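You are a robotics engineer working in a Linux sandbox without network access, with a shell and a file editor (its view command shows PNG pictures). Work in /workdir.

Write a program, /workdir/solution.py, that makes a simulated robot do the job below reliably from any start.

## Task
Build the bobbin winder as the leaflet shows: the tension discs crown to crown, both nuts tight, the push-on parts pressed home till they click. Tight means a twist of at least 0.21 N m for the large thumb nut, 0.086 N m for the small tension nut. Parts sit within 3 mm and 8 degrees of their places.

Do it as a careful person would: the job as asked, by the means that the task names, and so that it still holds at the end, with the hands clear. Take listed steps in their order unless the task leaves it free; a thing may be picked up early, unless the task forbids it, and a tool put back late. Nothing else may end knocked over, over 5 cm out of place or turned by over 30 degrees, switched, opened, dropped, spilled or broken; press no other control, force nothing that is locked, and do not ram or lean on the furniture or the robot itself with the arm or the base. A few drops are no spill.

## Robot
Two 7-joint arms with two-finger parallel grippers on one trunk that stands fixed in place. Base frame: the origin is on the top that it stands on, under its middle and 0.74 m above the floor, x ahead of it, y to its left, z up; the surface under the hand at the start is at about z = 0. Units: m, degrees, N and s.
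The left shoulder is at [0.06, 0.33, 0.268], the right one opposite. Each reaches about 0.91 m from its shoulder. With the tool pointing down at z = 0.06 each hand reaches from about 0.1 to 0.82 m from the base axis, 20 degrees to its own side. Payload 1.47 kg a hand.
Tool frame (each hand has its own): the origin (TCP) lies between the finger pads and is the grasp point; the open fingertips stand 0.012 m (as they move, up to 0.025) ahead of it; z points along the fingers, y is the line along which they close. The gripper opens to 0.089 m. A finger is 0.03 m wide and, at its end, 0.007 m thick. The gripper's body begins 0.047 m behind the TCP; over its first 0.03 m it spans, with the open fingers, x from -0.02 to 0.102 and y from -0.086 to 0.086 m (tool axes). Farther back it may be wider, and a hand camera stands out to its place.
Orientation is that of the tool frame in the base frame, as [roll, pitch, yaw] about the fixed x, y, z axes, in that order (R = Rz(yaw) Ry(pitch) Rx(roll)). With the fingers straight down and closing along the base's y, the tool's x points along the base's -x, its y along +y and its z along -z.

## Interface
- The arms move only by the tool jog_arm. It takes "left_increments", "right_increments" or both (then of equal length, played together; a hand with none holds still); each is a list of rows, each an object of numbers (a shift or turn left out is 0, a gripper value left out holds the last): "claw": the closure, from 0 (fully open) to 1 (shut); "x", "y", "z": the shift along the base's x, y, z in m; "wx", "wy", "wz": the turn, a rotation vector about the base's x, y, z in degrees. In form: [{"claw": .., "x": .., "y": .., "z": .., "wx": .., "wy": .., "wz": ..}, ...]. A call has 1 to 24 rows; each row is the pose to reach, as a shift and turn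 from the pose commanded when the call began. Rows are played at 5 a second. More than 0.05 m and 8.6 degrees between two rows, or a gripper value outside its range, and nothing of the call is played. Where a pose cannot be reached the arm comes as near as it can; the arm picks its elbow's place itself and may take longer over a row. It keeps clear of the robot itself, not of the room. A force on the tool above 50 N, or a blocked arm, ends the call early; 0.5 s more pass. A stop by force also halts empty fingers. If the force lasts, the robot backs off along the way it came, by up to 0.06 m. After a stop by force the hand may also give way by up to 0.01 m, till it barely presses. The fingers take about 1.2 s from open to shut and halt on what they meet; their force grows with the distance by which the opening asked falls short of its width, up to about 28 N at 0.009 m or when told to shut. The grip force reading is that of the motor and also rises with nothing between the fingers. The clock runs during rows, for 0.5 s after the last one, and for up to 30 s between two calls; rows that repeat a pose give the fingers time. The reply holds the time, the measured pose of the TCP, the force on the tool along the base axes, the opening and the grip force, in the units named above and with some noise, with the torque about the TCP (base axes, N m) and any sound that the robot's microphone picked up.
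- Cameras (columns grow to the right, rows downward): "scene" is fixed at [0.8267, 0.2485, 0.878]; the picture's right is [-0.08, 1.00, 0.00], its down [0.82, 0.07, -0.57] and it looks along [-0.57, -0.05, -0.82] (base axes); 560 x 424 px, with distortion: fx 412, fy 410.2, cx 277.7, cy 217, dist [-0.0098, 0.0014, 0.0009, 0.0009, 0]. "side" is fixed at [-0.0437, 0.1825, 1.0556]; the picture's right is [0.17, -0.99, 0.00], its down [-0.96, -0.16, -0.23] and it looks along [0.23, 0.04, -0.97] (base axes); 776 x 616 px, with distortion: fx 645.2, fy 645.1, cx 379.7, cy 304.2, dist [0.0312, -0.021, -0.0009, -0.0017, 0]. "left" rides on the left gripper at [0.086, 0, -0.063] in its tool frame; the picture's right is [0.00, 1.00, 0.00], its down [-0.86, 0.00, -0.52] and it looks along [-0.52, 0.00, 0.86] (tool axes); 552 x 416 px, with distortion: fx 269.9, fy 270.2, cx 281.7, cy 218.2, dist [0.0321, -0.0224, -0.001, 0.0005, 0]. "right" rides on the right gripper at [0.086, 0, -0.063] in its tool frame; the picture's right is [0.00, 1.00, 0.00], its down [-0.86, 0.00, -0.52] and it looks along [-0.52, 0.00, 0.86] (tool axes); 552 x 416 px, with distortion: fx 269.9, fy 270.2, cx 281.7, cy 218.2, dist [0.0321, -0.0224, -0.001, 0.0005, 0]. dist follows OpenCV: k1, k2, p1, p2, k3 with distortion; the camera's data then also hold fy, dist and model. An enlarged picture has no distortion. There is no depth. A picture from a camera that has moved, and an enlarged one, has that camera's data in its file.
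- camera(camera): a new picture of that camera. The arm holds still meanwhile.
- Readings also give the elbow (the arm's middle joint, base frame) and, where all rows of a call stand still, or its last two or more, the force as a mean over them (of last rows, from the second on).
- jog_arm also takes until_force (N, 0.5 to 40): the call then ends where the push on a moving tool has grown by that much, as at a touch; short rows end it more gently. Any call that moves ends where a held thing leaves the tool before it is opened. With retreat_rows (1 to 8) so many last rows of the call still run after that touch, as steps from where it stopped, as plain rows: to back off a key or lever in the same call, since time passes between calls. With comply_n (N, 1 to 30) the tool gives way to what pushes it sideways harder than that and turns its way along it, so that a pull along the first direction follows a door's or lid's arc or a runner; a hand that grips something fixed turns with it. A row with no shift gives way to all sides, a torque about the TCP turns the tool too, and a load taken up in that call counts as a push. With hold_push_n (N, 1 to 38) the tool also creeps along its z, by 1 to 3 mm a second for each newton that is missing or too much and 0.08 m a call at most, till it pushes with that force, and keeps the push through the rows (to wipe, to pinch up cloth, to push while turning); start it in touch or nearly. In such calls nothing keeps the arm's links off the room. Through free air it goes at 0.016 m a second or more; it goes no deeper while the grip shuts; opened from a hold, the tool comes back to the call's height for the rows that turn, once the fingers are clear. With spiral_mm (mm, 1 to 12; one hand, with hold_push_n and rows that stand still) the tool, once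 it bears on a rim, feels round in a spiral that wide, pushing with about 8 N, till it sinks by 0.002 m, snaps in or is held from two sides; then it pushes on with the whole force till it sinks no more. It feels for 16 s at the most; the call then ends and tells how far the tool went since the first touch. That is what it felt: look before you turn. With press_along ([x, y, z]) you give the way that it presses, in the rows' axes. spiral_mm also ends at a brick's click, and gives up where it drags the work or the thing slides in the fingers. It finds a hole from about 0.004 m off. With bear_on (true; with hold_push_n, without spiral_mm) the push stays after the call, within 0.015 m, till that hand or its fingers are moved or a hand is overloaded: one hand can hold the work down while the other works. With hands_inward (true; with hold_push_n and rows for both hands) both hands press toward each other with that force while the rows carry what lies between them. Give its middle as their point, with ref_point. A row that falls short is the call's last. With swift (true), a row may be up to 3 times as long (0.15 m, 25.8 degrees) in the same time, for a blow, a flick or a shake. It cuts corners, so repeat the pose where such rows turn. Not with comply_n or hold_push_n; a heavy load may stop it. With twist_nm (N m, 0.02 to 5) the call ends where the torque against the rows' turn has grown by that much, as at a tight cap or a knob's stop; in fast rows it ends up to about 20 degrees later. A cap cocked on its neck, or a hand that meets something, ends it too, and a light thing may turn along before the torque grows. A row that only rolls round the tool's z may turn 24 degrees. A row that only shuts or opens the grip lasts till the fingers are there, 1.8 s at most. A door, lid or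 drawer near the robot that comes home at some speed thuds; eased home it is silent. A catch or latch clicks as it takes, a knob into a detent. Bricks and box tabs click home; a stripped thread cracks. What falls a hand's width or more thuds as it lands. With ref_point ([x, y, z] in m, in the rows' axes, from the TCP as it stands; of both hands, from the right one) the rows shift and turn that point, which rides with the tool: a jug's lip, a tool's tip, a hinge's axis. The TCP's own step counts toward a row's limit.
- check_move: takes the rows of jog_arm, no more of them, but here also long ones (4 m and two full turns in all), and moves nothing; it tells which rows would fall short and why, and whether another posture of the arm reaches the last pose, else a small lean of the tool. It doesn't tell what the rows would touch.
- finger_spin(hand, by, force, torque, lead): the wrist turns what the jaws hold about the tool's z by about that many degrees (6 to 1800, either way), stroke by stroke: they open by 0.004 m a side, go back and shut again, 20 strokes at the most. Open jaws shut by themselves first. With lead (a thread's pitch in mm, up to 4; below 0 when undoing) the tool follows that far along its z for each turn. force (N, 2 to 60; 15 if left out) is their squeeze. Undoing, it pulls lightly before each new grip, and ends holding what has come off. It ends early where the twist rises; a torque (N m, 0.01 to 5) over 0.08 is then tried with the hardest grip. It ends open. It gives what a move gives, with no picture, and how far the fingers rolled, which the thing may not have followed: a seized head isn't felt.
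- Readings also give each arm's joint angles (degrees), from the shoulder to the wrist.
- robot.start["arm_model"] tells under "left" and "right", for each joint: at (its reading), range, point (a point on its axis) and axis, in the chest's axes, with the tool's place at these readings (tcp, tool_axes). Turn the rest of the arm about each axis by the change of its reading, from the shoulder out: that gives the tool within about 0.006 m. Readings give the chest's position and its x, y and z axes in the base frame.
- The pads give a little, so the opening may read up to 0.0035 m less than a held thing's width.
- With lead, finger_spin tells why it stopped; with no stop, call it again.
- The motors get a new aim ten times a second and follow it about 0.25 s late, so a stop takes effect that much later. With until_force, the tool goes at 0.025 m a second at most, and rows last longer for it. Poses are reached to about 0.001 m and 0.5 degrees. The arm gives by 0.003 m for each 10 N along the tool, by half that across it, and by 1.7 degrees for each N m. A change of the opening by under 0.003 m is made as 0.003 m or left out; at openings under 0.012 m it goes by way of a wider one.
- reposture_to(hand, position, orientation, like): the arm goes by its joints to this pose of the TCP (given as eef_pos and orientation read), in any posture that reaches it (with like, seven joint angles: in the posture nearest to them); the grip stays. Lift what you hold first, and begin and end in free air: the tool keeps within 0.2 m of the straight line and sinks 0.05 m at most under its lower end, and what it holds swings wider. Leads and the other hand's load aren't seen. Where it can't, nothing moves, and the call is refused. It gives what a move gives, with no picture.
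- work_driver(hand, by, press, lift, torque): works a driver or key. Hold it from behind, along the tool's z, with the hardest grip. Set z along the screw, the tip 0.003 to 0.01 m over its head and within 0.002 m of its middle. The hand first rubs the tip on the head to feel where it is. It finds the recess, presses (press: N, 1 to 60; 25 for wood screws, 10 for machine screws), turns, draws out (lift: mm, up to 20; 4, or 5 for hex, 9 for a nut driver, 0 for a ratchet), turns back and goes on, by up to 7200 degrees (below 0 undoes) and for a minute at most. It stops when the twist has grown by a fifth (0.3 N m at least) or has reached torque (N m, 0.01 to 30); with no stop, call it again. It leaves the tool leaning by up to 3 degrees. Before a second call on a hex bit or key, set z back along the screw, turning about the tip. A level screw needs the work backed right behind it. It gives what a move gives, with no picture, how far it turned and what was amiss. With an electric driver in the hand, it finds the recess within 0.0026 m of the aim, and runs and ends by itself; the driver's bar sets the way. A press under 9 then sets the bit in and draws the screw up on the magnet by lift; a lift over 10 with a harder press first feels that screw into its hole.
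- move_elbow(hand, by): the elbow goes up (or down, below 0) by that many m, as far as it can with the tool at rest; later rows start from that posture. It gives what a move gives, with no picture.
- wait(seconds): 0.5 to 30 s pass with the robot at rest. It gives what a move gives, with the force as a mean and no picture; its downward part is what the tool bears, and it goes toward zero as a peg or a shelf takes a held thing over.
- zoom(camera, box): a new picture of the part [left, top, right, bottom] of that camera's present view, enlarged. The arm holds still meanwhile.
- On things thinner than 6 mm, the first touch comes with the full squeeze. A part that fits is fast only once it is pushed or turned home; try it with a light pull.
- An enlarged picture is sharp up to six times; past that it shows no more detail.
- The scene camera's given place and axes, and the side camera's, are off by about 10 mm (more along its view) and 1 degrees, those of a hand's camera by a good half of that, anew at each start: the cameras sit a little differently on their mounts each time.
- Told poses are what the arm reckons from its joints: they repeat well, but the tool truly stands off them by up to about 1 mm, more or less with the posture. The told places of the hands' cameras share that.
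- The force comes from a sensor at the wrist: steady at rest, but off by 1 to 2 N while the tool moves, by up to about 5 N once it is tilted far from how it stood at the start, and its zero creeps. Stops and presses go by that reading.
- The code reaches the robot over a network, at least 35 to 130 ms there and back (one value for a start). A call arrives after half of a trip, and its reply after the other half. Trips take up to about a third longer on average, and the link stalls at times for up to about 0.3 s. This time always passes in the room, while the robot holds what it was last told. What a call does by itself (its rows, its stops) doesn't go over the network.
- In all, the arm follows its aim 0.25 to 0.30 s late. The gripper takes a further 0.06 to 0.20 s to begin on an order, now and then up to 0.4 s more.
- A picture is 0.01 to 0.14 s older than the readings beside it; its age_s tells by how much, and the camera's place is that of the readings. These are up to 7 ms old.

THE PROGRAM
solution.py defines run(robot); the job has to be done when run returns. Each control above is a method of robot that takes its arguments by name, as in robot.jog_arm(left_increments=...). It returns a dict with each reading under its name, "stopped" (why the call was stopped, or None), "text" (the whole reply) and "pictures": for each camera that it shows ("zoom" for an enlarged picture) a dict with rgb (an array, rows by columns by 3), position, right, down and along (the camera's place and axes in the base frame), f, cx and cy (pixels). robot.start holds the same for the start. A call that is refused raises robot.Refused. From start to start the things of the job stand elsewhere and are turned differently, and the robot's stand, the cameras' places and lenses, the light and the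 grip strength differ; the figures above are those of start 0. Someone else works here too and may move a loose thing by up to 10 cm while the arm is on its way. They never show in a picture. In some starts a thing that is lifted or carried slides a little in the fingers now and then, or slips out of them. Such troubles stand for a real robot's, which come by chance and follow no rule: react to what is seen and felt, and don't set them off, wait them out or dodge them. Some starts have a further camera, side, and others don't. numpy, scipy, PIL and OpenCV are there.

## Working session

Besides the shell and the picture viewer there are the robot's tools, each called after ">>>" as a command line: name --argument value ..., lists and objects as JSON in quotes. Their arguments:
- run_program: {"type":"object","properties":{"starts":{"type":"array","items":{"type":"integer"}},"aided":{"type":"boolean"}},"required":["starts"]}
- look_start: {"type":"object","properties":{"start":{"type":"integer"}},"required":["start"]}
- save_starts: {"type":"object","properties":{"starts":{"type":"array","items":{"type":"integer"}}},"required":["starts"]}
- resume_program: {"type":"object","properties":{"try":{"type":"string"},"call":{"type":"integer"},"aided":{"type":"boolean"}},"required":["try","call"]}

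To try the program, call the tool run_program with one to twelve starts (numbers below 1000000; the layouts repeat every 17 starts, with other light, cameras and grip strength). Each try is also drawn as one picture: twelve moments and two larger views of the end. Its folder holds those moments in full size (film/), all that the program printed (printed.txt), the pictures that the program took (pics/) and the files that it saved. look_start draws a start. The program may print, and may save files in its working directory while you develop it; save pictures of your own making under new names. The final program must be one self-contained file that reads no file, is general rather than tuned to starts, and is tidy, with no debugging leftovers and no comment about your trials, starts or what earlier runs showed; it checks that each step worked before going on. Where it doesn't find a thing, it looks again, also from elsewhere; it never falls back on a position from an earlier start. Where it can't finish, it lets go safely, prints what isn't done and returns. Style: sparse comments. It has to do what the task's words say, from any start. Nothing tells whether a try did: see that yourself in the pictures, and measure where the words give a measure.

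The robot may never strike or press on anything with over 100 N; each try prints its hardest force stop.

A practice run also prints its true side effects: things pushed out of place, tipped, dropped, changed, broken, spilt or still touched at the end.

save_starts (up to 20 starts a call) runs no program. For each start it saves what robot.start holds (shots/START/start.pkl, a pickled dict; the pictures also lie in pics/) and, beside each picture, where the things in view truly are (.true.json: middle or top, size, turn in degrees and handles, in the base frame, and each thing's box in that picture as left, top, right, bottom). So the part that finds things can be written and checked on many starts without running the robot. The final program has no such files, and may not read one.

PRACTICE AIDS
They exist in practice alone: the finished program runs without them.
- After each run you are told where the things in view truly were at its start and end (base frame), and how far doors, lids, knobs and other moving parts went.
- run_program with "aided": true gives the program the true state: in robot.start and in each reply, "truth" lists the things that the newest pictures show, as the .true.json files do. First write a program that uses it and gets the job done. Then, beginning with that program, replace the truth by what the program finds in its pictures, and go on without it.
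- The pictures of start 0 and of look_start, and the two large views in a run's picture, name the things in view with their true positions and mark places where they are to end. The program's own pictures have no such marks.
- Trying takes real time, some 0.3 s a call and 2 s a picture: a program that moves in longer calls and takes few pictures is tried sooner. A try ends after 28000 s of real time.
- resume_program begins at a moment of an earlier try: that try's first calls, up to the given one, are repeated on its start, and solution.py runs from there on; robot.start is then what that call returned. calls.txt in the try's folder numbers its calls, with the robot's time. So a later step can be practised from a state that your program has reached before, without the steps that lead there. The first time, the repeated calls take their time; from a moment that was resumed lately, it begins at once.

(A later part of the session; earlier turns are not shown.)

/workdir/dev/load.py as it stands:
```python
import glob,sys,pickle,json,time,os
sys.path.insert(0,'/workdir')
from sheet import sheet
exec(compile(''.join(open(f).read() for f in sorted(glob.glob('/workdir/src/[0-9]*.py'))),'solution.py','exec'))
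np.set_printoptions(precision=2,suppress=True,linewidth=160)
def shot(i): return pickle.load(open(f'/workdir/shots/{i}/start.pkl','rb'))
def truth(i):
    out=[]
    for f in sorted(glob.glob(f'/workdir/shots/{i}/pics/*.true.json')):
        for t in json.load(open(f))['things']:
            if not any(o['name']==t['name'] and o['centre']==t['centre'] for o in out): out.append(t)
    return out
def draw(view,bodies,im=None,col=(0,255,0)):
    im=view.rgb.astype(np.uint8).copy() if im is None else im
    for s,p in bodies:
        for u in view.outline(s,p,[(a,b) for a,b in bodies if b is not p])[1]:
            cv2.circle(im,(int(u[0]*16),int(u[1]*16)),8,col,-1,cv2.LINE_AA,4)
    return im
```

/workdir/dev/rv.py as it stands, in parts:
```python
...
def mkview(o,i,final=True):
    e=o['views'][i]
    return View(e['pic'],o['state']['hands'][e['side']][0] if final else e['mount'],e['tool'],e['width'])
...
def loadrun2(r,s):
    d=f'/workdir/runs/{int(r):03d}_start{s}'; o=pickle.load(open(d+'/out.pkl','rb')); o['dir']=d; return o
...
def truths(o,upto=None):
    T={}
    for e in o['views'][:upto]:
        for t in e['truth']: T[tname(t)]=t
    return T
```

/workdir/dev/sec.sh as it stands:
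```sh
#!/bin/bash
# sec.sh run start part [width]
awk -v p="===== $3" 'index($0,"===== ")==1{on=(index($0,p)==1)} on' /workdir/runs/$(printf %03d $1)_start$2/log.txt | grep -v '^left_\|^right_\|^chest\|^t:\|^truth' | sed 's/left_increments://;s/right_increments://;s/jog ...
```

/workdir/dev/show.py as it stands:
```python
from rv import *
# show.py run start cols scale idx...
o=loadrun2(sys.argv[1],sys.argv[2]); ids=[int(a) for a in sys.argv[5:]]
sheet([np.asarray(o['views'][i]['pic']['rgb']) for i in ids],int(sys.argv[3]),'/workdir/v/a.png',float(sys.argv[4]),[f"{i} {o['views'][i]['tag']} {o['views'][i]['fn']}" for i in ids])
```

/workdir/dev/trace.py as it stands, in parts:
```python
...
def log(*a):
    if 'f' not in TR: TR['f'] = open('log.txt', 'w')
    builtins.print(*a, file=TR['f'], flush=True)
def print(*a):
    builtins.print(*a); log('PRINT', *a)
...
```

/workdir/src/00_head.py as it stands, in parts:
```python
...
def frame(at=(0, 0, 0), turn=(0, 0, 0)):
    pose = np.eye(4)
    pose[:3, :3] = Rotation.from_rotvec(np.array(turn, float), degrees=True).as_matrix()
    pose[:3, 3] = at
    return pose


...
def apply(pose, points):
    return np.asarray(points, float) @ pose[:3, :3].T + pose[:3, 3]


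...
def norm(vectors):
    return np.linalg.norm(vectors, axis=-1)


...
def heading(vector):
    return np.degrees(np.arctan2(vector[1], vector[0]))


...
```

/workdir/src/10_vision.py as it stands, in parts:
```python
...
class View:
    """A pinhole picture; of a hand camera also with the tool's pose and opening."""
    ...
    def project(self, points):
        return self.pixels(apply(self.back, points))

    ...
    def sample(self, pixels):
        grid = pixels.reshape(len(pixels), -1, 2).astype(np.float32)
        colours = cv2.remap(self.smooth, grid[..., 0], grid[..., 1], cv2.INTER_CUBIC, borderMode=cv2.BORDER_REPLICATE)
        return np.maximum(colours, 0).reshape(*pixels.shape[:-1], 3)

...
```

```bash
cd /workdir && dev/sec.sh 11 7 "spindle" 170 | tail -14; dev/sec.sh 11 7 "large nut" 260 | tail -16; dev/sec.sh 11 7 "guide post" 190; dev/sec.sh 11 7 "spool pin" 190 | tail -22
```

```text
HOME spindle [-0.1 0.05] 0.8914243551733773 123.26326658678349
 [163.7] jog 2r:x=0.02 y=0.03 z=-35.56 wx=0.03 wy=0.40 -> [259.3 96.1 64.3] w17.6 F [ 0.1 0.1 -0.7] | 
ERR [0.08 0.64 0.03]
 [165.9] jog 8r:x=-0.08 y=-0.64 z=-7.00 until_force:6 -> [259.5 95.3 60.3] w17.6 F [-0.1 0.2 0. ] stopped in row 8 (left hand): the force on the tool changed by as much a
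ENTRY spindle -0.9756897227248444 [ 0.32 0.2 -0.02]
 [173.3] jog 3r: hold_push_n:10 spiral_mm:3 press_along:[0, 0, -1] -> [258.8 95.1 47.5] w17.6 F [0.3 0.8 0. ] stopped in row 3 (left hand): it sank and bears again, or is
SPIRAL spindle -13.774786083367108
 [174.3] jog 2r:z=-1.23 wx=-0.10 wy=0.22 wz=0.05 until_force:6 -> [258.8 95.1 47.5] w17.6 F [-0.8 1.6 2.7] | 
SEAT spindle 0.0 -0.27478608336710764
 [176.4] jog 2r:claw=0.70 -> [257.9 95. 46.3] w26.7 F [ 0. 0.2 -0.3] | 
 [177.4] jog 2r:z=53.56 -> [257.6 95.7 100.3] w26.7 F [ 0.2 0.1 -0.5] | 
 [178.5] wait seconds:0.5 -> [257.7 95.5 100. ] w26.7 F [ 0.4 0. -0.4] | 
 view 77 left at [259. 96. 27.] 61.49
CHECK spindle [-0.06 -0.17 0.22 0.01 -0.15 0. ] (0.7970032855167135, 242.46849533989464)
fingers rolled: 930.0
strokes: 6
 [462.4] finger_spin hand:right by:1800 force:15 torque:0.273 lead:1.25 -> [307.7 144.5 77. ] w41.2 F [-0.2 -0.2 0.5] | fingers rolled: 900.0 / strokes: 6
SPIN 35.18007299809968 t: 462.4
fingers rolled: 900.0
strokes: 6
 [498.5] finger_spin hand:right by:1800 force:15 torque:0.273 lead:1.25 -> [308. 144.6 75.3] w40.7 F [-0.4 -0.3 0. ] the twist at the wrist rose to the torque asked for | fingers rolled: 310.0 / strokes: 4 / stopped: the twist at the wrist rose to the torque a
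SPIN 33.471459337839825 t: 498.5
fingers rolled: 310.0
strokes: 4
stopped: the twist at the wrist rose to the torque asked for
 [499.7] jog 2r:claw=0.44 -> [308. 144.6 75.2] w50.0 F [-0.5 -0.5 0.1] | 
 [500.6] jog 1r:z=38.53 -> [307.9 144.5 114.1] w50.0 F [-0.1 -0.1 0.2] | 
 [501.7] wait seconds:0.5 -> [308. 144.3 113.6] w50.0 F [-0.4 -0.2 0.2] | 
 view 94 right at [309. 144. 53.] 52.800000000000004
CHECK large nut [-0.06 0.18 0.22 -1.85 -1.14 -0. ] (0.6120996461744027, 194.03374678339367)
===== guide post 52.354448339
 [794.5] reposture_to hand:right like:[46, 2, 25, 133, -1, 45, 93] -> [198.5 82.1 122.3] w40.0 F [-0.3 -0.3 0.4] dq 0.0 | 
 [799.6] reposture_to hand:right like:[76, 6, 0, 137, 63, 52, -130] -> [ 39.1 118.1 122.2] w40.0 F [-1.1 -0.1 0.5] dq 6.0 | 
 [800.4] reposture_to hand:right like:[76, 9, 0, 136, 66, 50, -134] -> [ 39.3 118.4 97.8] w40.0 F [-1.2 0. 0.7] dq 6.0 | 
 [801.9] jog 2r:claw=0.72 -> [ 39.3 118.3 97.4] w24.8 F [-1.4 0. 0.4] | 
 [802.9] wait seconds:0.5 -> [ 39.3 118.3 97.5] w24.8 F [-1.4 -0.1 0.5] | 
 view 111 right at [ 21. 126. 7.] 68.2
 [804.0] jog 2r:x=-1.28 y=-2.13 z=-50.46 wx=-0.14 wy=-0.35 wz=0.01 -> [ 38.1 116.6 46.8] w24.8 F [-0.5 0.4 1.2] | 
 [805.4] jog 4r:x=-0.37 y=-0.54 z=-14.44 until_force:4 -> [ 37.5 115.8 31.9] w24.8 F [-0.9 -0.1 0.8] | 
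 [806.8] jog 4r:x=0.23 y=0.26 z=-3.00 until_force:3 -> [ 37.7 115.8 29.4] w24.8 F [-1.3 0.1 0.5] | 
 [808.3] jog 3r:claw=1.00 -> [ 37.7 115.8 29.3] w14.0 F [-1.5 0.2 0.5] | 
 [809.3] jog 2r:z=6.00 -> [ 37.5 115.8 35.2] w14.0 F [-1.1 0.3 0.3] | 
 [810.3] jog 2r:z=61.89 -> [ 37.6 115.1 97.2] w14.0 F [-1.7 0.5 0.4] | 
 REFUSED reposture_to {'hand': 'right', 'position': '[0.251, 0.013, 0.112]', 'orientation': '[-180.0, 45.0, -75.621]', 'like': '[48.612, -9.161, -0.005, 156.174, 84.981, 35.938, 50.086]'} it
 [811.5] reposture_to hand:right like:[72, 5, 4, 137, 63, 51, -130] -> [ 38. 114.7 121.6] w14.0 F [-1.3 0.4 0.6] dq 0.0 | 
 REFUSED reposture_to {'hand': 'right', 'position': '[0.265, 0.023, 0.122]', 'orientation': '[-180.0, 45.0, -30.621]', 'like': '[39.445, 9.596, -0.109, 130.111, 45.991, 67.514, 41.104]'} it 
 REFUSED reposture_to {'hand': 'right', 'position': '[0.251, 0.013, 0.112]', 'orientation': '[-180.0, 45.0, -75.621]', 'like': '[7.555, -11.996, 40.101, 156.05, 88.281, 43.235, 49.551]'} it 
 REFUSED reposture_to {'hand': 'right', 'position': '[0.251, 0.013, 0.112]', 'orientation': '[-180.0, 45.0, -75.621]', 'like': '[90.059, -12.241, -40.528, 156.487, 80.865, 28.468, 51.412]'} 
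 [812.9] reposture_to hand:right like:[71, 3, 4, 137, 61, 53, -127] -> [ 37.6 114.6 136.6] w14.0 F [-1.1 0.2 0.6] dq 0.0 | 
 REFUSED reposture_to {'hand': 'right', 'position': '[0.265, 0.023, 0.137]', 'orientation': '[-180.0, 45.0, -30.621]', 'like': '[78.714, 10.461, -41.088, 129.062, 50.313, 73.693, 39.001]'} i
 [815.2] reposture_to hand:left like:[84, -52, -33, 115, -27, 110, 38] -> [321.2 259.1 420.1] w21.6 F [ 0.2 -0.3 -0.9] dq 5.0 | 
 [816.4] reposture_to hand:right like:[71, -5, 3, 135, 56, 59, -118] -> [ 37.5 115.2 201.8] w14.0 F [-1.1 -0.2 0.6] dq 1.0 | 
 [819.2] reposture_to hand:right like:[84, 13, 0, 111, -33, 89, -40] -> [230.5 49.7 200.9] w14.0 F [0.3 0.7 0.8] dq 6.0 | 
 [820.2] reposture_to hand:right like:[84, 21, 0, 115, -34, 79, -33] -> [230.3 50.4 112.1] w14.0 F [0.5 0.7 0.9] dq 3.0 | 
 [821.3] wait seconds:0.5 -> [230.2 50.4 111.7] w14.0 F [0.7 0.8 0.9] | 
 view 112 right at [246. 35. 92.] 58.0
GRIP guide post [ 0.04 -0.07 -0.02 -0.05 0.23 0.41] [ 0.44 -0.11 -0.63 -0.08 -0.3 0.67] (0.7231494186188288, 162.63080665498404) (0.7356504453370801, 162.63080665498404)
 view 113 right at [246. 34. 12.] 34
HOME guide post [-0.29 1.86] 0.0 0.0
 [822.6] jog 3r:x=0.10 y=0.15 z=-53.08 wx=-0.40 wy=0.07 -> [230.4 50.3 58. ] w14.0 F [0.4 0.8 1. ] | 
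ERR [ 0.04 0. -0.51]
 [825.0] jog 8r:x=-0.04 z=-7.00 until_force:6 -> [231. 50.4 53.6] w14.0 F [0.6 0.5 1.3] stopped in row 8 (right hand): the force on the tool changed by as much as was asked; the | 
ENTRY guide post -1.9238350643831055 [ 0.67 0.11 -0. ]
 [827.8] jog 3r: hold_push_n:10 spiral_mm:3 press_along:[0, 0, -1] -> [230.4 50.7 48.1] w14.0 F [0.3 0.7 2.5] stopped in row 3 (right hand): it sank and bears again, or is held from two side
SPIRAL guide post -6.905900075913181
 [829.2] jog 3r:z=-2.09 wx=0.92 wy=0.87 wz=0.23 until_force:6 -> [230.8 50.6 48.2] w14.0 F [0.5 0.1 2.3] stopped in row 3 (right hand): the force on the tool changed by as much as was asked;
SEAT guide post -8.881784197001252e-16 0.9132712644092891
 [833.1] jog 15r:z=-14.69 until_force:38 -> [231.1 50.4 45.5] w14.0 F [ 0.5 -0.4 2. ] stopped in row 15 (right hand): the force on the tool changed by as much as was asked; the | heard: snap
PUSH guide post -1.8671869735112523 0
 [834.5] jog 2r:claw=0.74 -> [230.9 51.1 45.4] w22.8 F [0.2 1. 0.7] | 
 [835.5] jog 2r:z=66.09 -> [230.4 49.8 111.8] w22.8 F [0.2 0.9 1.1] | 
 [837.4] reposture_to hand:right like:[63, -2, 0, 139, 0, 43, 3] -> [245.9 34.1 116.4] w22.8 F [-0.4 -0.2 0.3] dq 1.0 | 
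 [838.8] jog 2r:claw=1.00 -> [245.7 34.2 116.3] w0.0 F [-0.4 -0.3 0.3] | 
 [839.6] jog 1r:z=-35.00 -> [245.6 34.5 81.2] w0.0 F [ 0.4 -0.7 0. ] | 
 [841.7] jog 7r:x=0.25 y=-0.30 z=-12.00 until_force:4 -> [245.8 34.1 70.6] w0.0 F [-0.1 -0.7 0.3] stopped in row 7 (right hand): the force on the tool changed by as much as was asked; the | 
TOUCH guide post -0.2903614052265908
 [845.1] jog 14r:z=-13.71 until_force:38 -> [245.8 34.5 70.5] w0.0 F [ -6.8 -12.2 29.9] | 
PRESS guide post -0.39036140522658513 0
 [846.0] jog 2r:x=0.05 y=-0.30 z=45.39 wx=-0.14 wy=-0.04 wz=-0.20 claw=0.72 -> [245.9 33.6 102.7] w24.8 F [-0.1 -0.4 0.2] | 
 [847.1] wait seconds:0.5 -> [246.1 33.7 102.5] w24.8 F [-0.3 -0.6 0.2] | 
 view 114 right at [246. 34. 28.] 68.2
CHECK guide post [ 0.41 -0.17 -0.28 0.17 -0.15 0. ] (0.8165038859438432, 128.57329719682602)
ERR [ 0.05 -0.34 -0.03]
 [870.6] jog 8r:x=-0.05 y=0.34 z=-7.00 until_force:6 -> [194.1 14.1 71.2] w6.4 F [ 1.1 -2.2 4.1] | 
ENTRY spool pin -1.9277808418419156 [ 0.6 -0.18 2.07]
 [887.4] jog 3r: hold_push_n:10 spiral_mm:3 press_along:[0, 0, -1] -> [193.8 13.9 67.5] w6.4 F [ 5.2 -1.9 8.7] | the right tool went since the first touch: [-0.0002, -0.0003, -0.0038]
SPIRAL spool pin -5.634403550711539
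 [888.7] jog 4r:z=-3.87 wx=-0.72 wy=1.16 wz=0.53 until_force:6 -> [193.7 14. 67.5] w6.4 F [ 0. -0.9 1. ] stopped in row 4 (right hand): the force on the tool changed by as much as was asked;
SEAT spool pin -8.881784197001252e-16 2.3645720528205914
 [892.7] jog 17r:z=-16.37 until_force:38 -> [195.5 15.8 61.2] w6.4 F [-0.3 -9.2 24.6] | heard: snap
PUSH spool pin -3.934338124735625 0
 [894.5] jog 2r:claw=0.83 -> [195.5 15.5 61.1] w16.0 F [ 0.1 -0.3 0.4] | 
 [895.4] jog 2r:z=67.93 -> [194. 14.5 119.7] w16.0 F [ 0.3 -0.1 1. ] | 
 [896.6] reposture_to hand:right like:[69, -14, 0, 144, 0, 50, 39] -> [191.5 13.9 160.2] w16.0 F [0.2 0. 0.2] dq 2.0 | 
 [898.0] jog 2r:claw=1.00 -> [191.5 13.7 160. ] w0.0 F [ 0.1 -0.1 0.4] | 
 [899.0] jog 1r:z=-35.00 -> [191.3 12.8 124.7] w0.0 F [ 0.6 -0.2 0.2] | 
 [901.1] jog 7r:x=0.56 y=0.84 z=-12.00 until_force:4 -> [192.3 14.7 115.3] w0.0 F [-0.4 -0.7 0.9] stopped in row 7 (right hand): the force on the tool changed by as much as was asked; the | 
TOUCH spool pin 0.409638594773412
 [904.7] jog 15r:z=-14.41 until_force:38 -> [194.6 19.9 114.7] w0.0 F [-0.7 -2.8 25.2] | 
PRESS spool pin -0.1903614052265823 0
 [905.6] jog 2r:x=-2.74 y=-6.26 z=45.19 wx=-1.16 wy=0.60 wz=-0.11 claw=0.80 -> [189.8 7.6 145.7] w18.1 F [ 0. -0.3 0.1] | 
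 [906.7] wait seconds:0.5 -> [189.5 7.9 146.1] w18.1 F [-0.1 -0.4 0.2] | 
 view 119 right at [192. 14. 35.] 116.60000000000001
CHECK spool pin [ 0.32 -0.36 -0.57 -0.55 -0.59 0. ] (0.6670238293507249, 255.06986591319247)
```

```bash
cd /workdir && dev/sec.sh 11 7 washer 200; dev/sec.sh 11 3 washer 200; dev/sec.sh 11 7 knob 200; dev/sec.sh 11 3 knob 200;  cat runs/011_start7/printed.txt | head -40; cat dev/x_e1.py; grep -v "^  \[" runs/013_start7/log.txt | head -40
```

```text
===== washer 35.832087538
PRINT TROUBLE washer the washer is out of reach
===== washer 28.993833487
PRINT TROUBLE washer the washer is out of reach
===== knob 37.99267886
 [507.2] reposture_to hand:left like:[27, 31, -40, 116, 5, 95, 160] -> [339.2 409.1 96.3] w41.6 F [ 0.3 -0.3 -0.8] dq 0.0 | 
 [508.6] jog 2r:claw=0.64 -> [339.5 408.2 96.3] w31.6 F [ 0.5 -0.3 -0.7] | 
 [509.7] wait seconds:0.5 -> [339.4 408.2 96.3] w31.6 F [ 0.4 -0.3 -0.7] | 
 view 95 left at [322. 408. 10.] 59.400000000000006
 [510.8] jog 2r:x=-0.56 y=-0.18 z=-43.65 wx=-0.03 wy=0.37 wz=0.31 -> [339.8 407.6 52.2] w31.6 F [ 0.2 -0.3 -0.7] | 
 [512.6] jog 6r:x=-0.82 y=0.81 z=-21.54 until_force:4 -> [338.1 408.8 31. ] w31.6 F [ 0.3 -0.2 -0.8] | 
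 [514.0] jog 4r:x=0.88 y=-0.39 z=-3.00 until_force:3 -> [339.1 408.5 27.8] w31.6 F [ 0.3 -0.2 -0.7] | 
 [515.7] jog 3r:claw=1.00 -> [339.1 408.5 27.7] w20.9 F [ 0.4 -0.2 -0.6] | 
 [516.7] jog 2r:z=6.00 -> [338.8 408.5 33.9] w20.9 F [ 0.2 -0.4 -1. ] | 
 [517.7] jog 2r:z=62.19 -> [338.3 408.7 96.8] w20.9 F [ 0.3 -0.2 -1.3] | 
 [520.5] reposture_to hand:right like:[45, -56, 0, 142, 0, 94, 90] -> [ 201.2 -189. 329.6] w50.0 F [-0.3 -0.2 0.4] dq 2.0 | 
 [521.7] reposture_to hand:left like:[30, 25, -43, 114, 2, 102, 161] -> [340.2 408.7 152.1] w20.9 F [ 0.3 -0.2 -1. ] dq 0.0 | 
 [526.1] reposture_to hand:left like:[24, -17, 0, 150, 31, 63, 50] -> [288.5 123.9 151.4] w20.9 F [ 0.3 0.2 -0.7] dq 0.0 | 
 [527.0] reposture_to hand:left like:[25, -11, 0, 152, 34, 56, 46] -> [288.3 123.9 108.8] w20.9 F [ 0.4 -0.1 -0.7] dq 0.0 | 
 [528.1] wait seconds:0.5 -> [288.3 123.9 109.1] w20.9 F [ 0.4 0.1 -0.7] | 
 view 96 left at [277. 112. 90.] 50.0
GRIP knob [-0.08 -0.16 -0.01 -0.15 0.33 0.7 ] [-0.02 -0.22 -0.08 -0.23 0.56 1.08] (0.7231137314889241, 152.04447821388845) (0.7829650728017333, 152.04447821388845)
 view 97 left at [277. 112. 38.] 34
HOME knob [-0.54 -0.07] 0.3161196046219016 24.040412945518
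 [529.3] jog 2r:x=0.34 y=-0.11 z=-25.15 wx=0.12 wy=0.57 -> [288.1 123.8 84. ] w20.9 F [ 0.4 0.1 -0.7] | 
ERR [-0.59 0.38 0.3 ]
 [531.5] jog 8r:x=0.59 y=-0.38 z=-7.00 until_force:6 -> [289.3 123.8 77. ] w20.9 F [ 0.4 0. -0.8] | 
ENTRY knob -3.717342759377381 [0.01 0.76 0.3 ]
 [532.6] jog 3r:z=-10.00 until_force:8 -> [289. 123.8 67.5] w20.9 F [0.3 0.5 2.2] | 
 [534.4] jog 5r:z=-4.50 until_force:6 -> [289.5 123.3 65.7] w20.9 F [0.3 0.3 0. ] stopped in row 5 (left hand): the force on the tool changed by as much as was asked; the c | 
SEAT knob 0.0 1.9826572406226113
 [538.2] jog 16r:z=-16.00 until_force:38 -> [290.5 120.4 59.8] w20.9 F [-7.5 -3.7 26.6] | 
PUSH knob -3.714719937726276 0
 [539.9] jog 2r:claw=0.66 -> [290.1 120.5 59.8] w30.0 F [ 0.5 0.2 -0.6] | 
 [540.9] jog 2r:z=49.05 -> [288.8 123.8 98.3] w30.0 F [ 0.5 -0.2 -0.9] | 
 [542.6] reposture_to hand:left like:[45, -24, 0, 157, 0, 46, 15] -> [276.8 112.3 131. ] w30.0 F [ 0.3 -0.3 -0.6] dq 1.0 | 
 [544.2] jog 2r:claw=1.00 -> [276.9 112.1 131. ] w0.0 F [ 0.3 -0.1 -0.5] | 
 [545.8] jog 1r:z=-26.00 -> [277.1 111.6 104.8] w0.0 F [ 0.4 0. -0.6] | 
 [548.6] jog 11r:x=-0.37 y=0.43 z=-21.00 until_force:4 -> [277.1 111.5 85.1] w0.0 F [ 0.2 -0.1 2.2] | 
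TOUCH knob -0.6900043801227866
 [551.9] jog 14r:z=-13.31 until_force:38 -> [280.4 107.5 83.5] w0.0 F [-2.9 0.7 25.1] | 
PRESS knob -2.290004380122781 0
 [552.9] jog 2r:x=-3.67 y=4.53 z=47.29 wx=0.67 wy=0.77 wz=-0.10 claw=0.64 -> [272.6 117. 118.6] w32.1 F [ 0.8 -0.3 -0.6] | 
 [554.0] wait seconds:0.5 -> [272.8 116.9 118.4] w32.1 F [ 0.4 0. -0.6] | 
 view 98 left at [277. 112. 45.] 59.400000000000006
CHECK knob [ 0.04 0.02 14.26 0.23 0.38 0. ] (0.061618300109511484, 158.3693390857881)
===== knob 30.202751527
 [479.6] reposture_to hand:left like:[13, -35, 1, 166, 0, 48, 10] -> [314.8 269.6 123.4] w50.0 F [-0.8 -0.2 -0.1] dq 0.0 | 
 [481.1] reposture_to hand:left like:[-25, -37, 0, 167, 9, 80, 13] -> [184.6 350. 123.1] w50.0 F [-0.7 -0.1 0.1] dq 1.0 | 
 [482.0] reposture_to hand:left like:[-25, -32, 0, 169, 9, 74, 12] -> [184.5 349.7 98.1] w50.0 F [-1.4 -0.2 0.6] dq 1.0 | 
 [483.4] jog 2r:claw=0.64 -> [184.4 349.6 98.2] w31.8 F [-0.8 -0.3 0.2] | 
 [484.4] wait seconds:0.5 -> [184.4 349.6 98.2] w31.8 F [-1.1 -0.2 0.2] | 
 view 82 left at [174. 341. 10.] 59.400000000000006
 [485.7] jog 2r:x=0.29 y=0.13 z=-43.06 wx=0.13 wy=-0.16 wz=0.15 -> [184. 350.1 55.4] w31.8 F [-1.2 -0.6 -0.2] | 
 [487.5] jog 6r:x=0.72 y=0.22 z=-22.04 until_force:4 -> [185.1 350.4 33.1] w31.8 F [-0.7 -0.4 0.3] | 
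 [488.9] jog 4r:x=-0.38 y=-0.08 z=-3.00 until_force:3 -> [185.6 350.4 30.3] w31.8 F [-0.8 0. 0.2] | 
 [490.6] jog 3r:claw=1.00 -> [185.6 350.4 30.3] w0.0 F [-0.8 -0.1 0.3] | 
 [492.2] jog 2r:claw=0.64 -> [185.6 350.4 30.3] w31.8 F [-0.9 -0.2 0.4] | 
 [493.2] jog 2r:x=-0.63 y=-0.28 z=68.09 wx=-0.13 wy=0.16 wz=-0.15 -> [183.9 349.8 98.3] w31.8 F [-0.7 -0.2 0. ] | 
PRINT TROUBLE knob the fingers missed the knob
TROUBLE washer the washer is out of reach
TROUBLE lower disc the lower disc is not where it was
TROUBLE upper disc the upper disc is not where it was
TROUBLE felt the felt would not go on
TROUBLE spool the spool would not go on
TROUBLE stopper the stopper would not go on


def run(robot):
    job, hand = restore0(robot, 11, 7, 88)
    def st(tag):
        log(tag, 'foot %.2f' % (hand.pose[2, 3] - T[2, 3] + 6), 'w', hand.width, 'err', place_of(hand.pose - T)[:2], 'F', hand.force, 'M', hand.torque)
    def raw(target, dwell=1, step=4, **m):
        rows = job.rows(hand, target, None, step)
        job.call('jog_arm', left_increments=rows + rows[-1:] * dwell, **m); hand.aim = target
    try:
        T = job.tool_for(hand, job.home(hand, 'wheel'))
        hand.empty()
        for k, yaw in enumerate((0, 5, 10, 15)):
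            Tk = T @ frame(turn=yaw * Z)
            raw(moved(Tk, 20 * Z)); st('at')
            job.set_jaws(hand, 42); tr('wheel')
            job.jog(hand, moved(Tk, 30 * Z), 22, dwell=2); tr('wheel'); tr('bush')
            top = moved(Tk, (5.2 + 5.5 + 0.4) * Z)
            for h in (18, 14, 10, 6, 3, 1, 0, -1, -2, -4, -6, -8):
                raw(moved(top, h * Z))
                if hand.force[2] > 1.5: log('  press', h, 'tip over seat %.2f' % (hand.pose[2, 3] - top[2, 3]), hand.force)
                if hand.force[2] > 25: break
            job.jog(hand, moved(Tk, 30 * Z), 42, dwell=2); tr('wheel')
            job.jog(hand, Tk, step=5); job.jog(hand, Tk, 0, dwell=2); st('regrip')
            for h in (3, 6, 10, 14):
                raw(moved(Tk, h * Z)); st('pull')
            raw(moved(Tk, 22 * Z)); tr('wheel'); tr('bush')
        job.set_jaws(hand, 42); job.jog(hand, moved(hand.aim, 30 * Z))
    finally:
        dump(job)
at foot 26.78 w 32.099999999999994 err [0.55 0.03] F [ 0.8 -0.2 -1.1] M [-0.03  0.   -0.02]
   TRUTH drive wheel [0.308, 0.145, 0.051] 0 -136.0 [0.038, 0.065]
   TRUTH drive wheel [0.306, 0.146, 0.05] 8 -136.0 [0.028, 0.072]
   TRUTH axle bush [0.308, 0.145, 0.03] 2 174.0 [0.018, 0.043]
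  press 18 tip over seat 18.48 [ 1.5 -0.1  1.8]
  press 14 tip over seat 15.58 [-0.1  0.3  4. ]
  press 10 tip over seat 15.48 [-2.8  2.5 12.8]
  press 6 tip over seat 15.28 [-4.1  5.6 22.4]
  press 3 tip over seat 15.18 [-6.8  7.7 30.2]
   TRUTH drive wheel [0.306, 0.146, 0.049] 12 -135.0 [0.021, 0.076]
regrip foot 5.88 w 32.099999999999994 err [-0.05 -0.17] F [1.3 0.9 8.5] M [-0.04  0.04 -0.03]
pull foot 5.88 w 32.099999999999994 err [-0.45  0.13] F [ 3.2 -1.1  1. ] M [-0.07 -0.05 -0.02]
pull foot 6.88 w 32.099999999999994 err [-0.45 -0.07] F [ 4.2 -4.2 -5.1] M [-0.14 -0.06 -0.01]
pull foot 10.68 w 32.099999999999994 err [-0.45  0.03] F [ 4.1 -4.1 -5.4] M [-0.17 -0.06 -0.02]
pull foot 14.78 w 32.099999999999994 err [-0.75 -0.17] F [ 3.6 -3.6 -4.8] M [-0.16 -0.07 -0.02]
   TRUTH drive wheel [0.307, 0.145, 0.05] 0 -134.0 [0.037, 0.063]
   TRUTH axle bush [0.307, 0.145, 0.047] 0 173.0 [0.035, 0.059]
at foot 21.98 w 32.099999999999994 err [-0.75  0.13] F [ 2.5 -3.2 -2.4] M [-0.13 -0.06 -0.02]
   TRUTH drive wheel [0.308, 0.145, 0.031] 1 -139.0 [0.017, 0.046]
   TRUTH drive wheel [0.308, 0.145, 0.031] 1 -139.0 [0.017, 0.046]
   TRUTH axle bush [0.308, 0.145, 0.03] 0 169.0 [0.018, 0.042]
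  press 0 tip over seat 0.88 [1.4 0.5 2. ]
  press -1 tip over seat 0.98 [1.3 1.5 4.3]
  press -2 tip over seat 0.98 [0.5 2.  6.9]
  press -4 tip over seat 0.78 [-1.6  4.  12.7]
  press -6 tip over seat 0.68 [-2.8  5.1 17.3]
  press -8 tip over seat 0.18 [-0.1  2.2 17.5]
   TRUTH drive wheel [0.308, 0.145, 0.031] 0 -139.0 [0.018, 0.044]
regrip foot 6.18 w 32.099999999999994 err [-0.65 -0.27] F [ 2.3 -1.5 -0.5] M [-0.05 -0.04 -0.02]
pull foot 7.38 w 32.099999999999994 err [-0.75 -0.27] F [ 4.2 -3.4 -5.5] M [-0.09 -0.09 -0.02]
pull foot 10.18 w 32.099999999999994 err [-0.75 -0.17] F [ 4.1 -3.3 -5.3] M [-0.17 -0.09 -0.03]
pull foot 14.78 w 32.099999999999994 err [-1.05  0.13] F [ 3.4 -3.2 -4.8] M [-0.13 -0.1  -0.02]
pull foot 18.68 w 32.099999999999994 err [-1.05  0.13] F [ 3.8 -3.2 -5.1] M [-0.14 -0.08 -0.02]
   TRUTH drive wheel [0.307, 0.145, 0.051] 0 -139.0 [0.038, 0.064]
   TRUTH axle bush [0.307, 0.145, 0.05] 0 169.0 [0.038, 0.062]
at foot 24.88 w 32.099999999999994 err [-1.35  0.13] F [ 3.  -0.7 -3. ] M [-0.04 -0.1  -0.03]
   TRUTH drive wheel [0.308, 0.145, 0.031] 1 -144.0 [0.017, 0.045]
   TRUTH drive wheel [0.308, 0.145, 0.031] 1 -144.0 [0.017, 0.045]
   TRUTH axle bush [0.308, 0.145, 0.03] 1 164.0 [0.018, 0.042]
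  press 0 tip over seat 1.08 [ 0.1 -1.2  2.1]
```

```bash
cd /workdir/dev && grep REFUSED ../runs/011_start7/log.txt | sed 's/.*} //' | sort | uniq -c | cut -c1-400; cat > t1.py <<'E'
from rv import *
for s in (3,7):
    o=loadrun2(11,s); last=None
    for i,e in enumerate(o['views']):
        for t in e['truth']:
            if t['name']=='drive wheel' and t['yaw']!=last: last=t['yaw']; print(s,i,e['tag'],e['fn'],t['centre'],t['tilt'],t['yaw'])
    print('plate',heading(o['state']['plate'][:3,0]))
    for i,e in enumerate(o['views']):
        if e['tag']=='washer' or (e['tag']=='wheel' and e['fn']=='check_seat'): p=e['loose'].get('washer'); print(i,e['tag'],e['fn'],None if p is None else (p[:3,3],p[:3,2]))
    print([ (t['centre'],t['tilt']) for t in truths(o).values() if 'washer' in t['name']])
    print([(i,e['tag'],e['fn']) for i,e in enumerate(o['views']) if 'disc' in e['tag']])
E
python3 t1.py
```

```text
      6 it found no way there; nothing moved
3 0 survey look [0.417, 0.393, 0.013] 0 -12.0
3 75 wheel measure_grip [0.315, 0.27, 0.083] 0 -87.0
3 77 wheel check_seat [0.316, 0.27, 0.043] 2 -86.0
3 81 large nut check_seat [0.315, 0.27, 0.035] 0 -31.0
plate -89.71341659779152
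77 wheel check_seat (array([281.6 ,   9.52,  14.08]), array([-0.01, -0.03,  1.  ]))
[([0.28, 0.01, 0.021], 0)]
[(83, 'lower disc', 'inspect'), (84, 'lower disc', 'inspect'), (85, 'lower disc', 'measure_grip'), (86, 'lower disc', 'measure_home'), (87, 'lower disc', 'check_seat'), (88, 'upper disc', 'inspect'), (89, 'upper disc', 'inspect'), (90, 'upper disc', 'measure_grip'), (91, 'upper disc', 'measure_home'), (92, 'upper disc', 'check_seat')]
7 0 survey look [0.463, 0.122, 0.013] 0 -131.0
7 88 wheel measure_grip [0.308, 0.145, 0.084] 0 -136.0
7 90 wheel check_seat [0.308, 0.144, 0.043] 1 -135.0
7 94 large nut check_seat [0.307, 0.145, 0.035] 1 149.0
7 98 knob check_seat [0.308, 0.145, 0.032] 3 157.0
plate -135.69145136220035
90 wheel check_seat (array([ 96.12, -11.11,  14.04]), array([-0.03, -0.  ,  1.  ]))
[([0.099, -0.014, 0.021], 0)]
[(99, 'lower disc', 'inspect'), (100, 'lower disc', 'inspect'), (101, 'upper disc', 'inspect')]
```

```bash
cd /workdir/dev && python3 show.py 11 3 4 0.6 83 85 87 88 90 92 && cp ../v/a.png ../v/b.png && python3 show.py 11 7 3 0.6 99 100 101 && python3 -c "
import cv2,numpy as np
a,b=cv2.imread('../v/a.png'),cv2.imread('../v/b.png')
w=max(a.shape[1],b.shape[1]); f=lambda x:np.pad(x,((0,0),(0,w-x.shape[1]),(0,0)))
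cv2.imwrite('../v/a.png',np.vstack([f(b),f(a)]))"; cat t_rec.py t_rec2.py mkdata.py
```

```text
from rv import *
import sys
def views(o): return [View(e['pic'],e['mount'],e['tool'],e['width']) for e in o['views']]
def job(o,s):
    o['start']=shot(s); return mkjob(o,Store)
out=[]
for s in map(int,sys.argv[2:]):
    o=pickle.load(open(f'data/{s}.pkl','rb')); j=job(o,s); t0=time.time()
    for i,e in enumerate(o['views']):
        if e['tag']!='spot': continue
        T=truths(o,i+2); v=View(e['pic'],e['mount'],e['tool'],e['width'])
        g=j.recognise(v,e['point'],PARTS)
        rec=[]
        for n,q in sorted(g.items(),key=lambda x:-x[1].score):
            c=apply(q.pose,PARTS[n].solid.height/2*Z)
            m=min(T,key=lambda m:norm(1000*np.array(T[m]['centre'])-c)); d=norm(1000*np.array(T[m]['centre'])-c)
            rec.append((n,q.score,q.share,m if d<14 else None,d,q.pose))
        out.append((s,i,rec))
    print(s,time.time()-t0)
pickle.dump(out,open(f'rec{sys.argv[1]}.pkl','wb'))
from rv import *
out=pickle.load(open('rec0.pkl','rb'))+pickle.load(open('rec1.pkl','rb'))
best={};wrong=[]
for s,i,rec in out:
    if not rec: continue
    n,sc,sh,m,d,_=rec[0]
    if n==m or (n=='stopper' and m is None):
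        if sc>best.get((s,n),(0,))[0]: best[s,n]=(sc,sh,d,rec[1][0] if len(rec)>1 else '',rec[1][1] if len(rec)>1 else 0,i)
    else: wrong.append((s,i,[(r[0],round(r[1]),round(r[2],2),r[3]) for r in rec[:3]]))
S=sorted({s for s,_,_ in out})
for n in PARTS:
    b=[best[s,n] for s in S if (s,n) in best]
    w=min(b,key=lambda x:x[0]-x[4]) if b else None
    if b: print(f'{n:11s} missing',[s for s in S if (s,n) not in best],'score',np.percentile([x[0] for x in b],[0,50,100]).round(),'share',np.percentile([x[1] for x in b],[0,50]),'maxd %.1f'%max(x[2] for x in b),'closest rival',round(w[0]),w[3],round(w[4]))
print(len(wrong))
for w in sorted(wrong,key=lambda w:-w[2][0][1])[:25]: print(w)
from rv import *
D={}
for s in range(17):
    o=loadrun2(SURVEY[s],s)
    D[s]=dict(views=[{k:e[k] for k in('pic','mount','tool','width','side','point','tag','truth')} for e in o['views'] if e['tag'] in('spot','scan')],state=o['state'],start={k:v for k,v in o['start'].items() if k!='pictures'},dir=o['dir'])
    pickle.dump(D[s],open(f'/workdir/dev/data/{s}.pkl','wb'))
```

View /workdir/v/a.png

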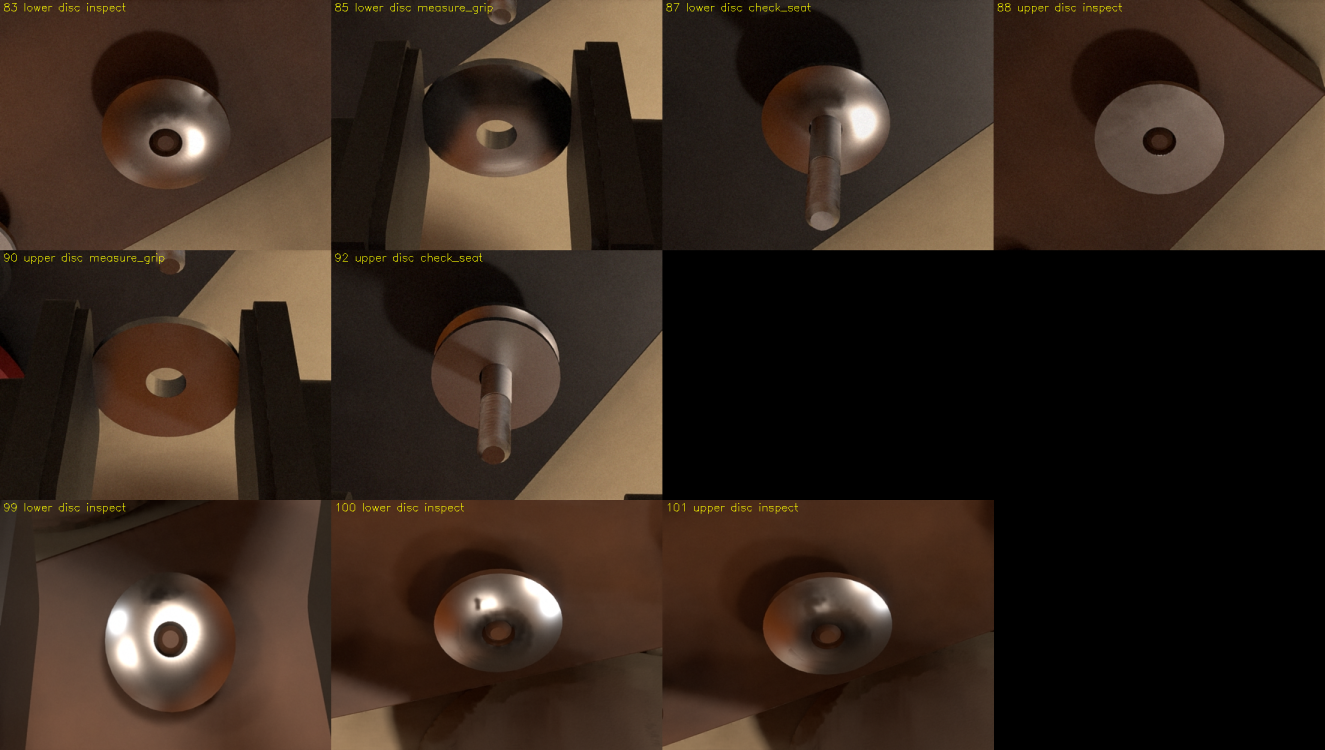

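```bash
cd /workdir/dev && cat > t_disc.py <<'E'
from rv import *
out=pickle.load(open('rec0.pkl','rb'))+pickle.load(open('rec1.pkl','rb'))
def curved(view,pose):
    a=np.radians(np.arange(0,360,10)); ring=np.c_[np.cos(a),np.sin(a),0*a]
    pts=apply(pose,np.array([r*ring+3*Z for r in (6,8.5,11)]))
    l=np.log(view.sample(view.project(pts))+10)
    return np.median(norm(l-np.roll(l,3,1))), np.median(norm(l[0]-l[2]))
R={}
D={}
for s,i,rec in out:
    if rec and rec[0][3] in('lower disc','upper disc','washer') and rec[0][0] in ('lower disc','upper disc','washer'):
        if s not in D: D={s:pickle.load(open(f'data/{s}.pkl','rb'))}
        e=D[s]['views'][i]; v=View(e['pic'],e['mount'],e['tool'],e['width'])
        R.setdefault(rec[0][3],[]).append(curved(v,rec[0][5]))
for n,r in R.items(): print(n,len(r)); print(np.percentile(r,[0,5,50,95,100],axis=0).T.round(3))
for s,ids in((3,(83,84,85,88,89,90)),(7,(99,100,101))):
    o=loadrun2(11,s)
    for i in ids:
        e=o['views'][i]; print(s,i,e['tag'],np.round(curved(mkview(o,i),frame(e['point']-2*Z)),3))
E
python3 t_disc.py
```

```text
lower disc 17
[[0.24 0.24 0.36 0.48 0.58]
 [0.4  0.5  0.75 1.01 1.61]]
washer 17
[[0.02 0.02 0.02 0.12 0.16]
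 [0.02 0.02 0.04 0.14 0.17]]
upper disc 17
[[0.   0.   0.05 0.11 0.18]
 [0.   0.   0.03 0.19 0.53]]
3 83 lower disc [0.5  0.75]
3 84 lower disc [0.39 0.78]
3 85 lower disc [0.39 0.83]
3 88 upper disc [0.1  0.32]
3 89 upper disc [0.12 0.14]
3 90 upper disc [0.15 0.33]
7 99 lower disc [0.4 1.4]
7 100 lower disc [0.51 1.02]
7 101 upper disc [0.43 0.8 ]
```

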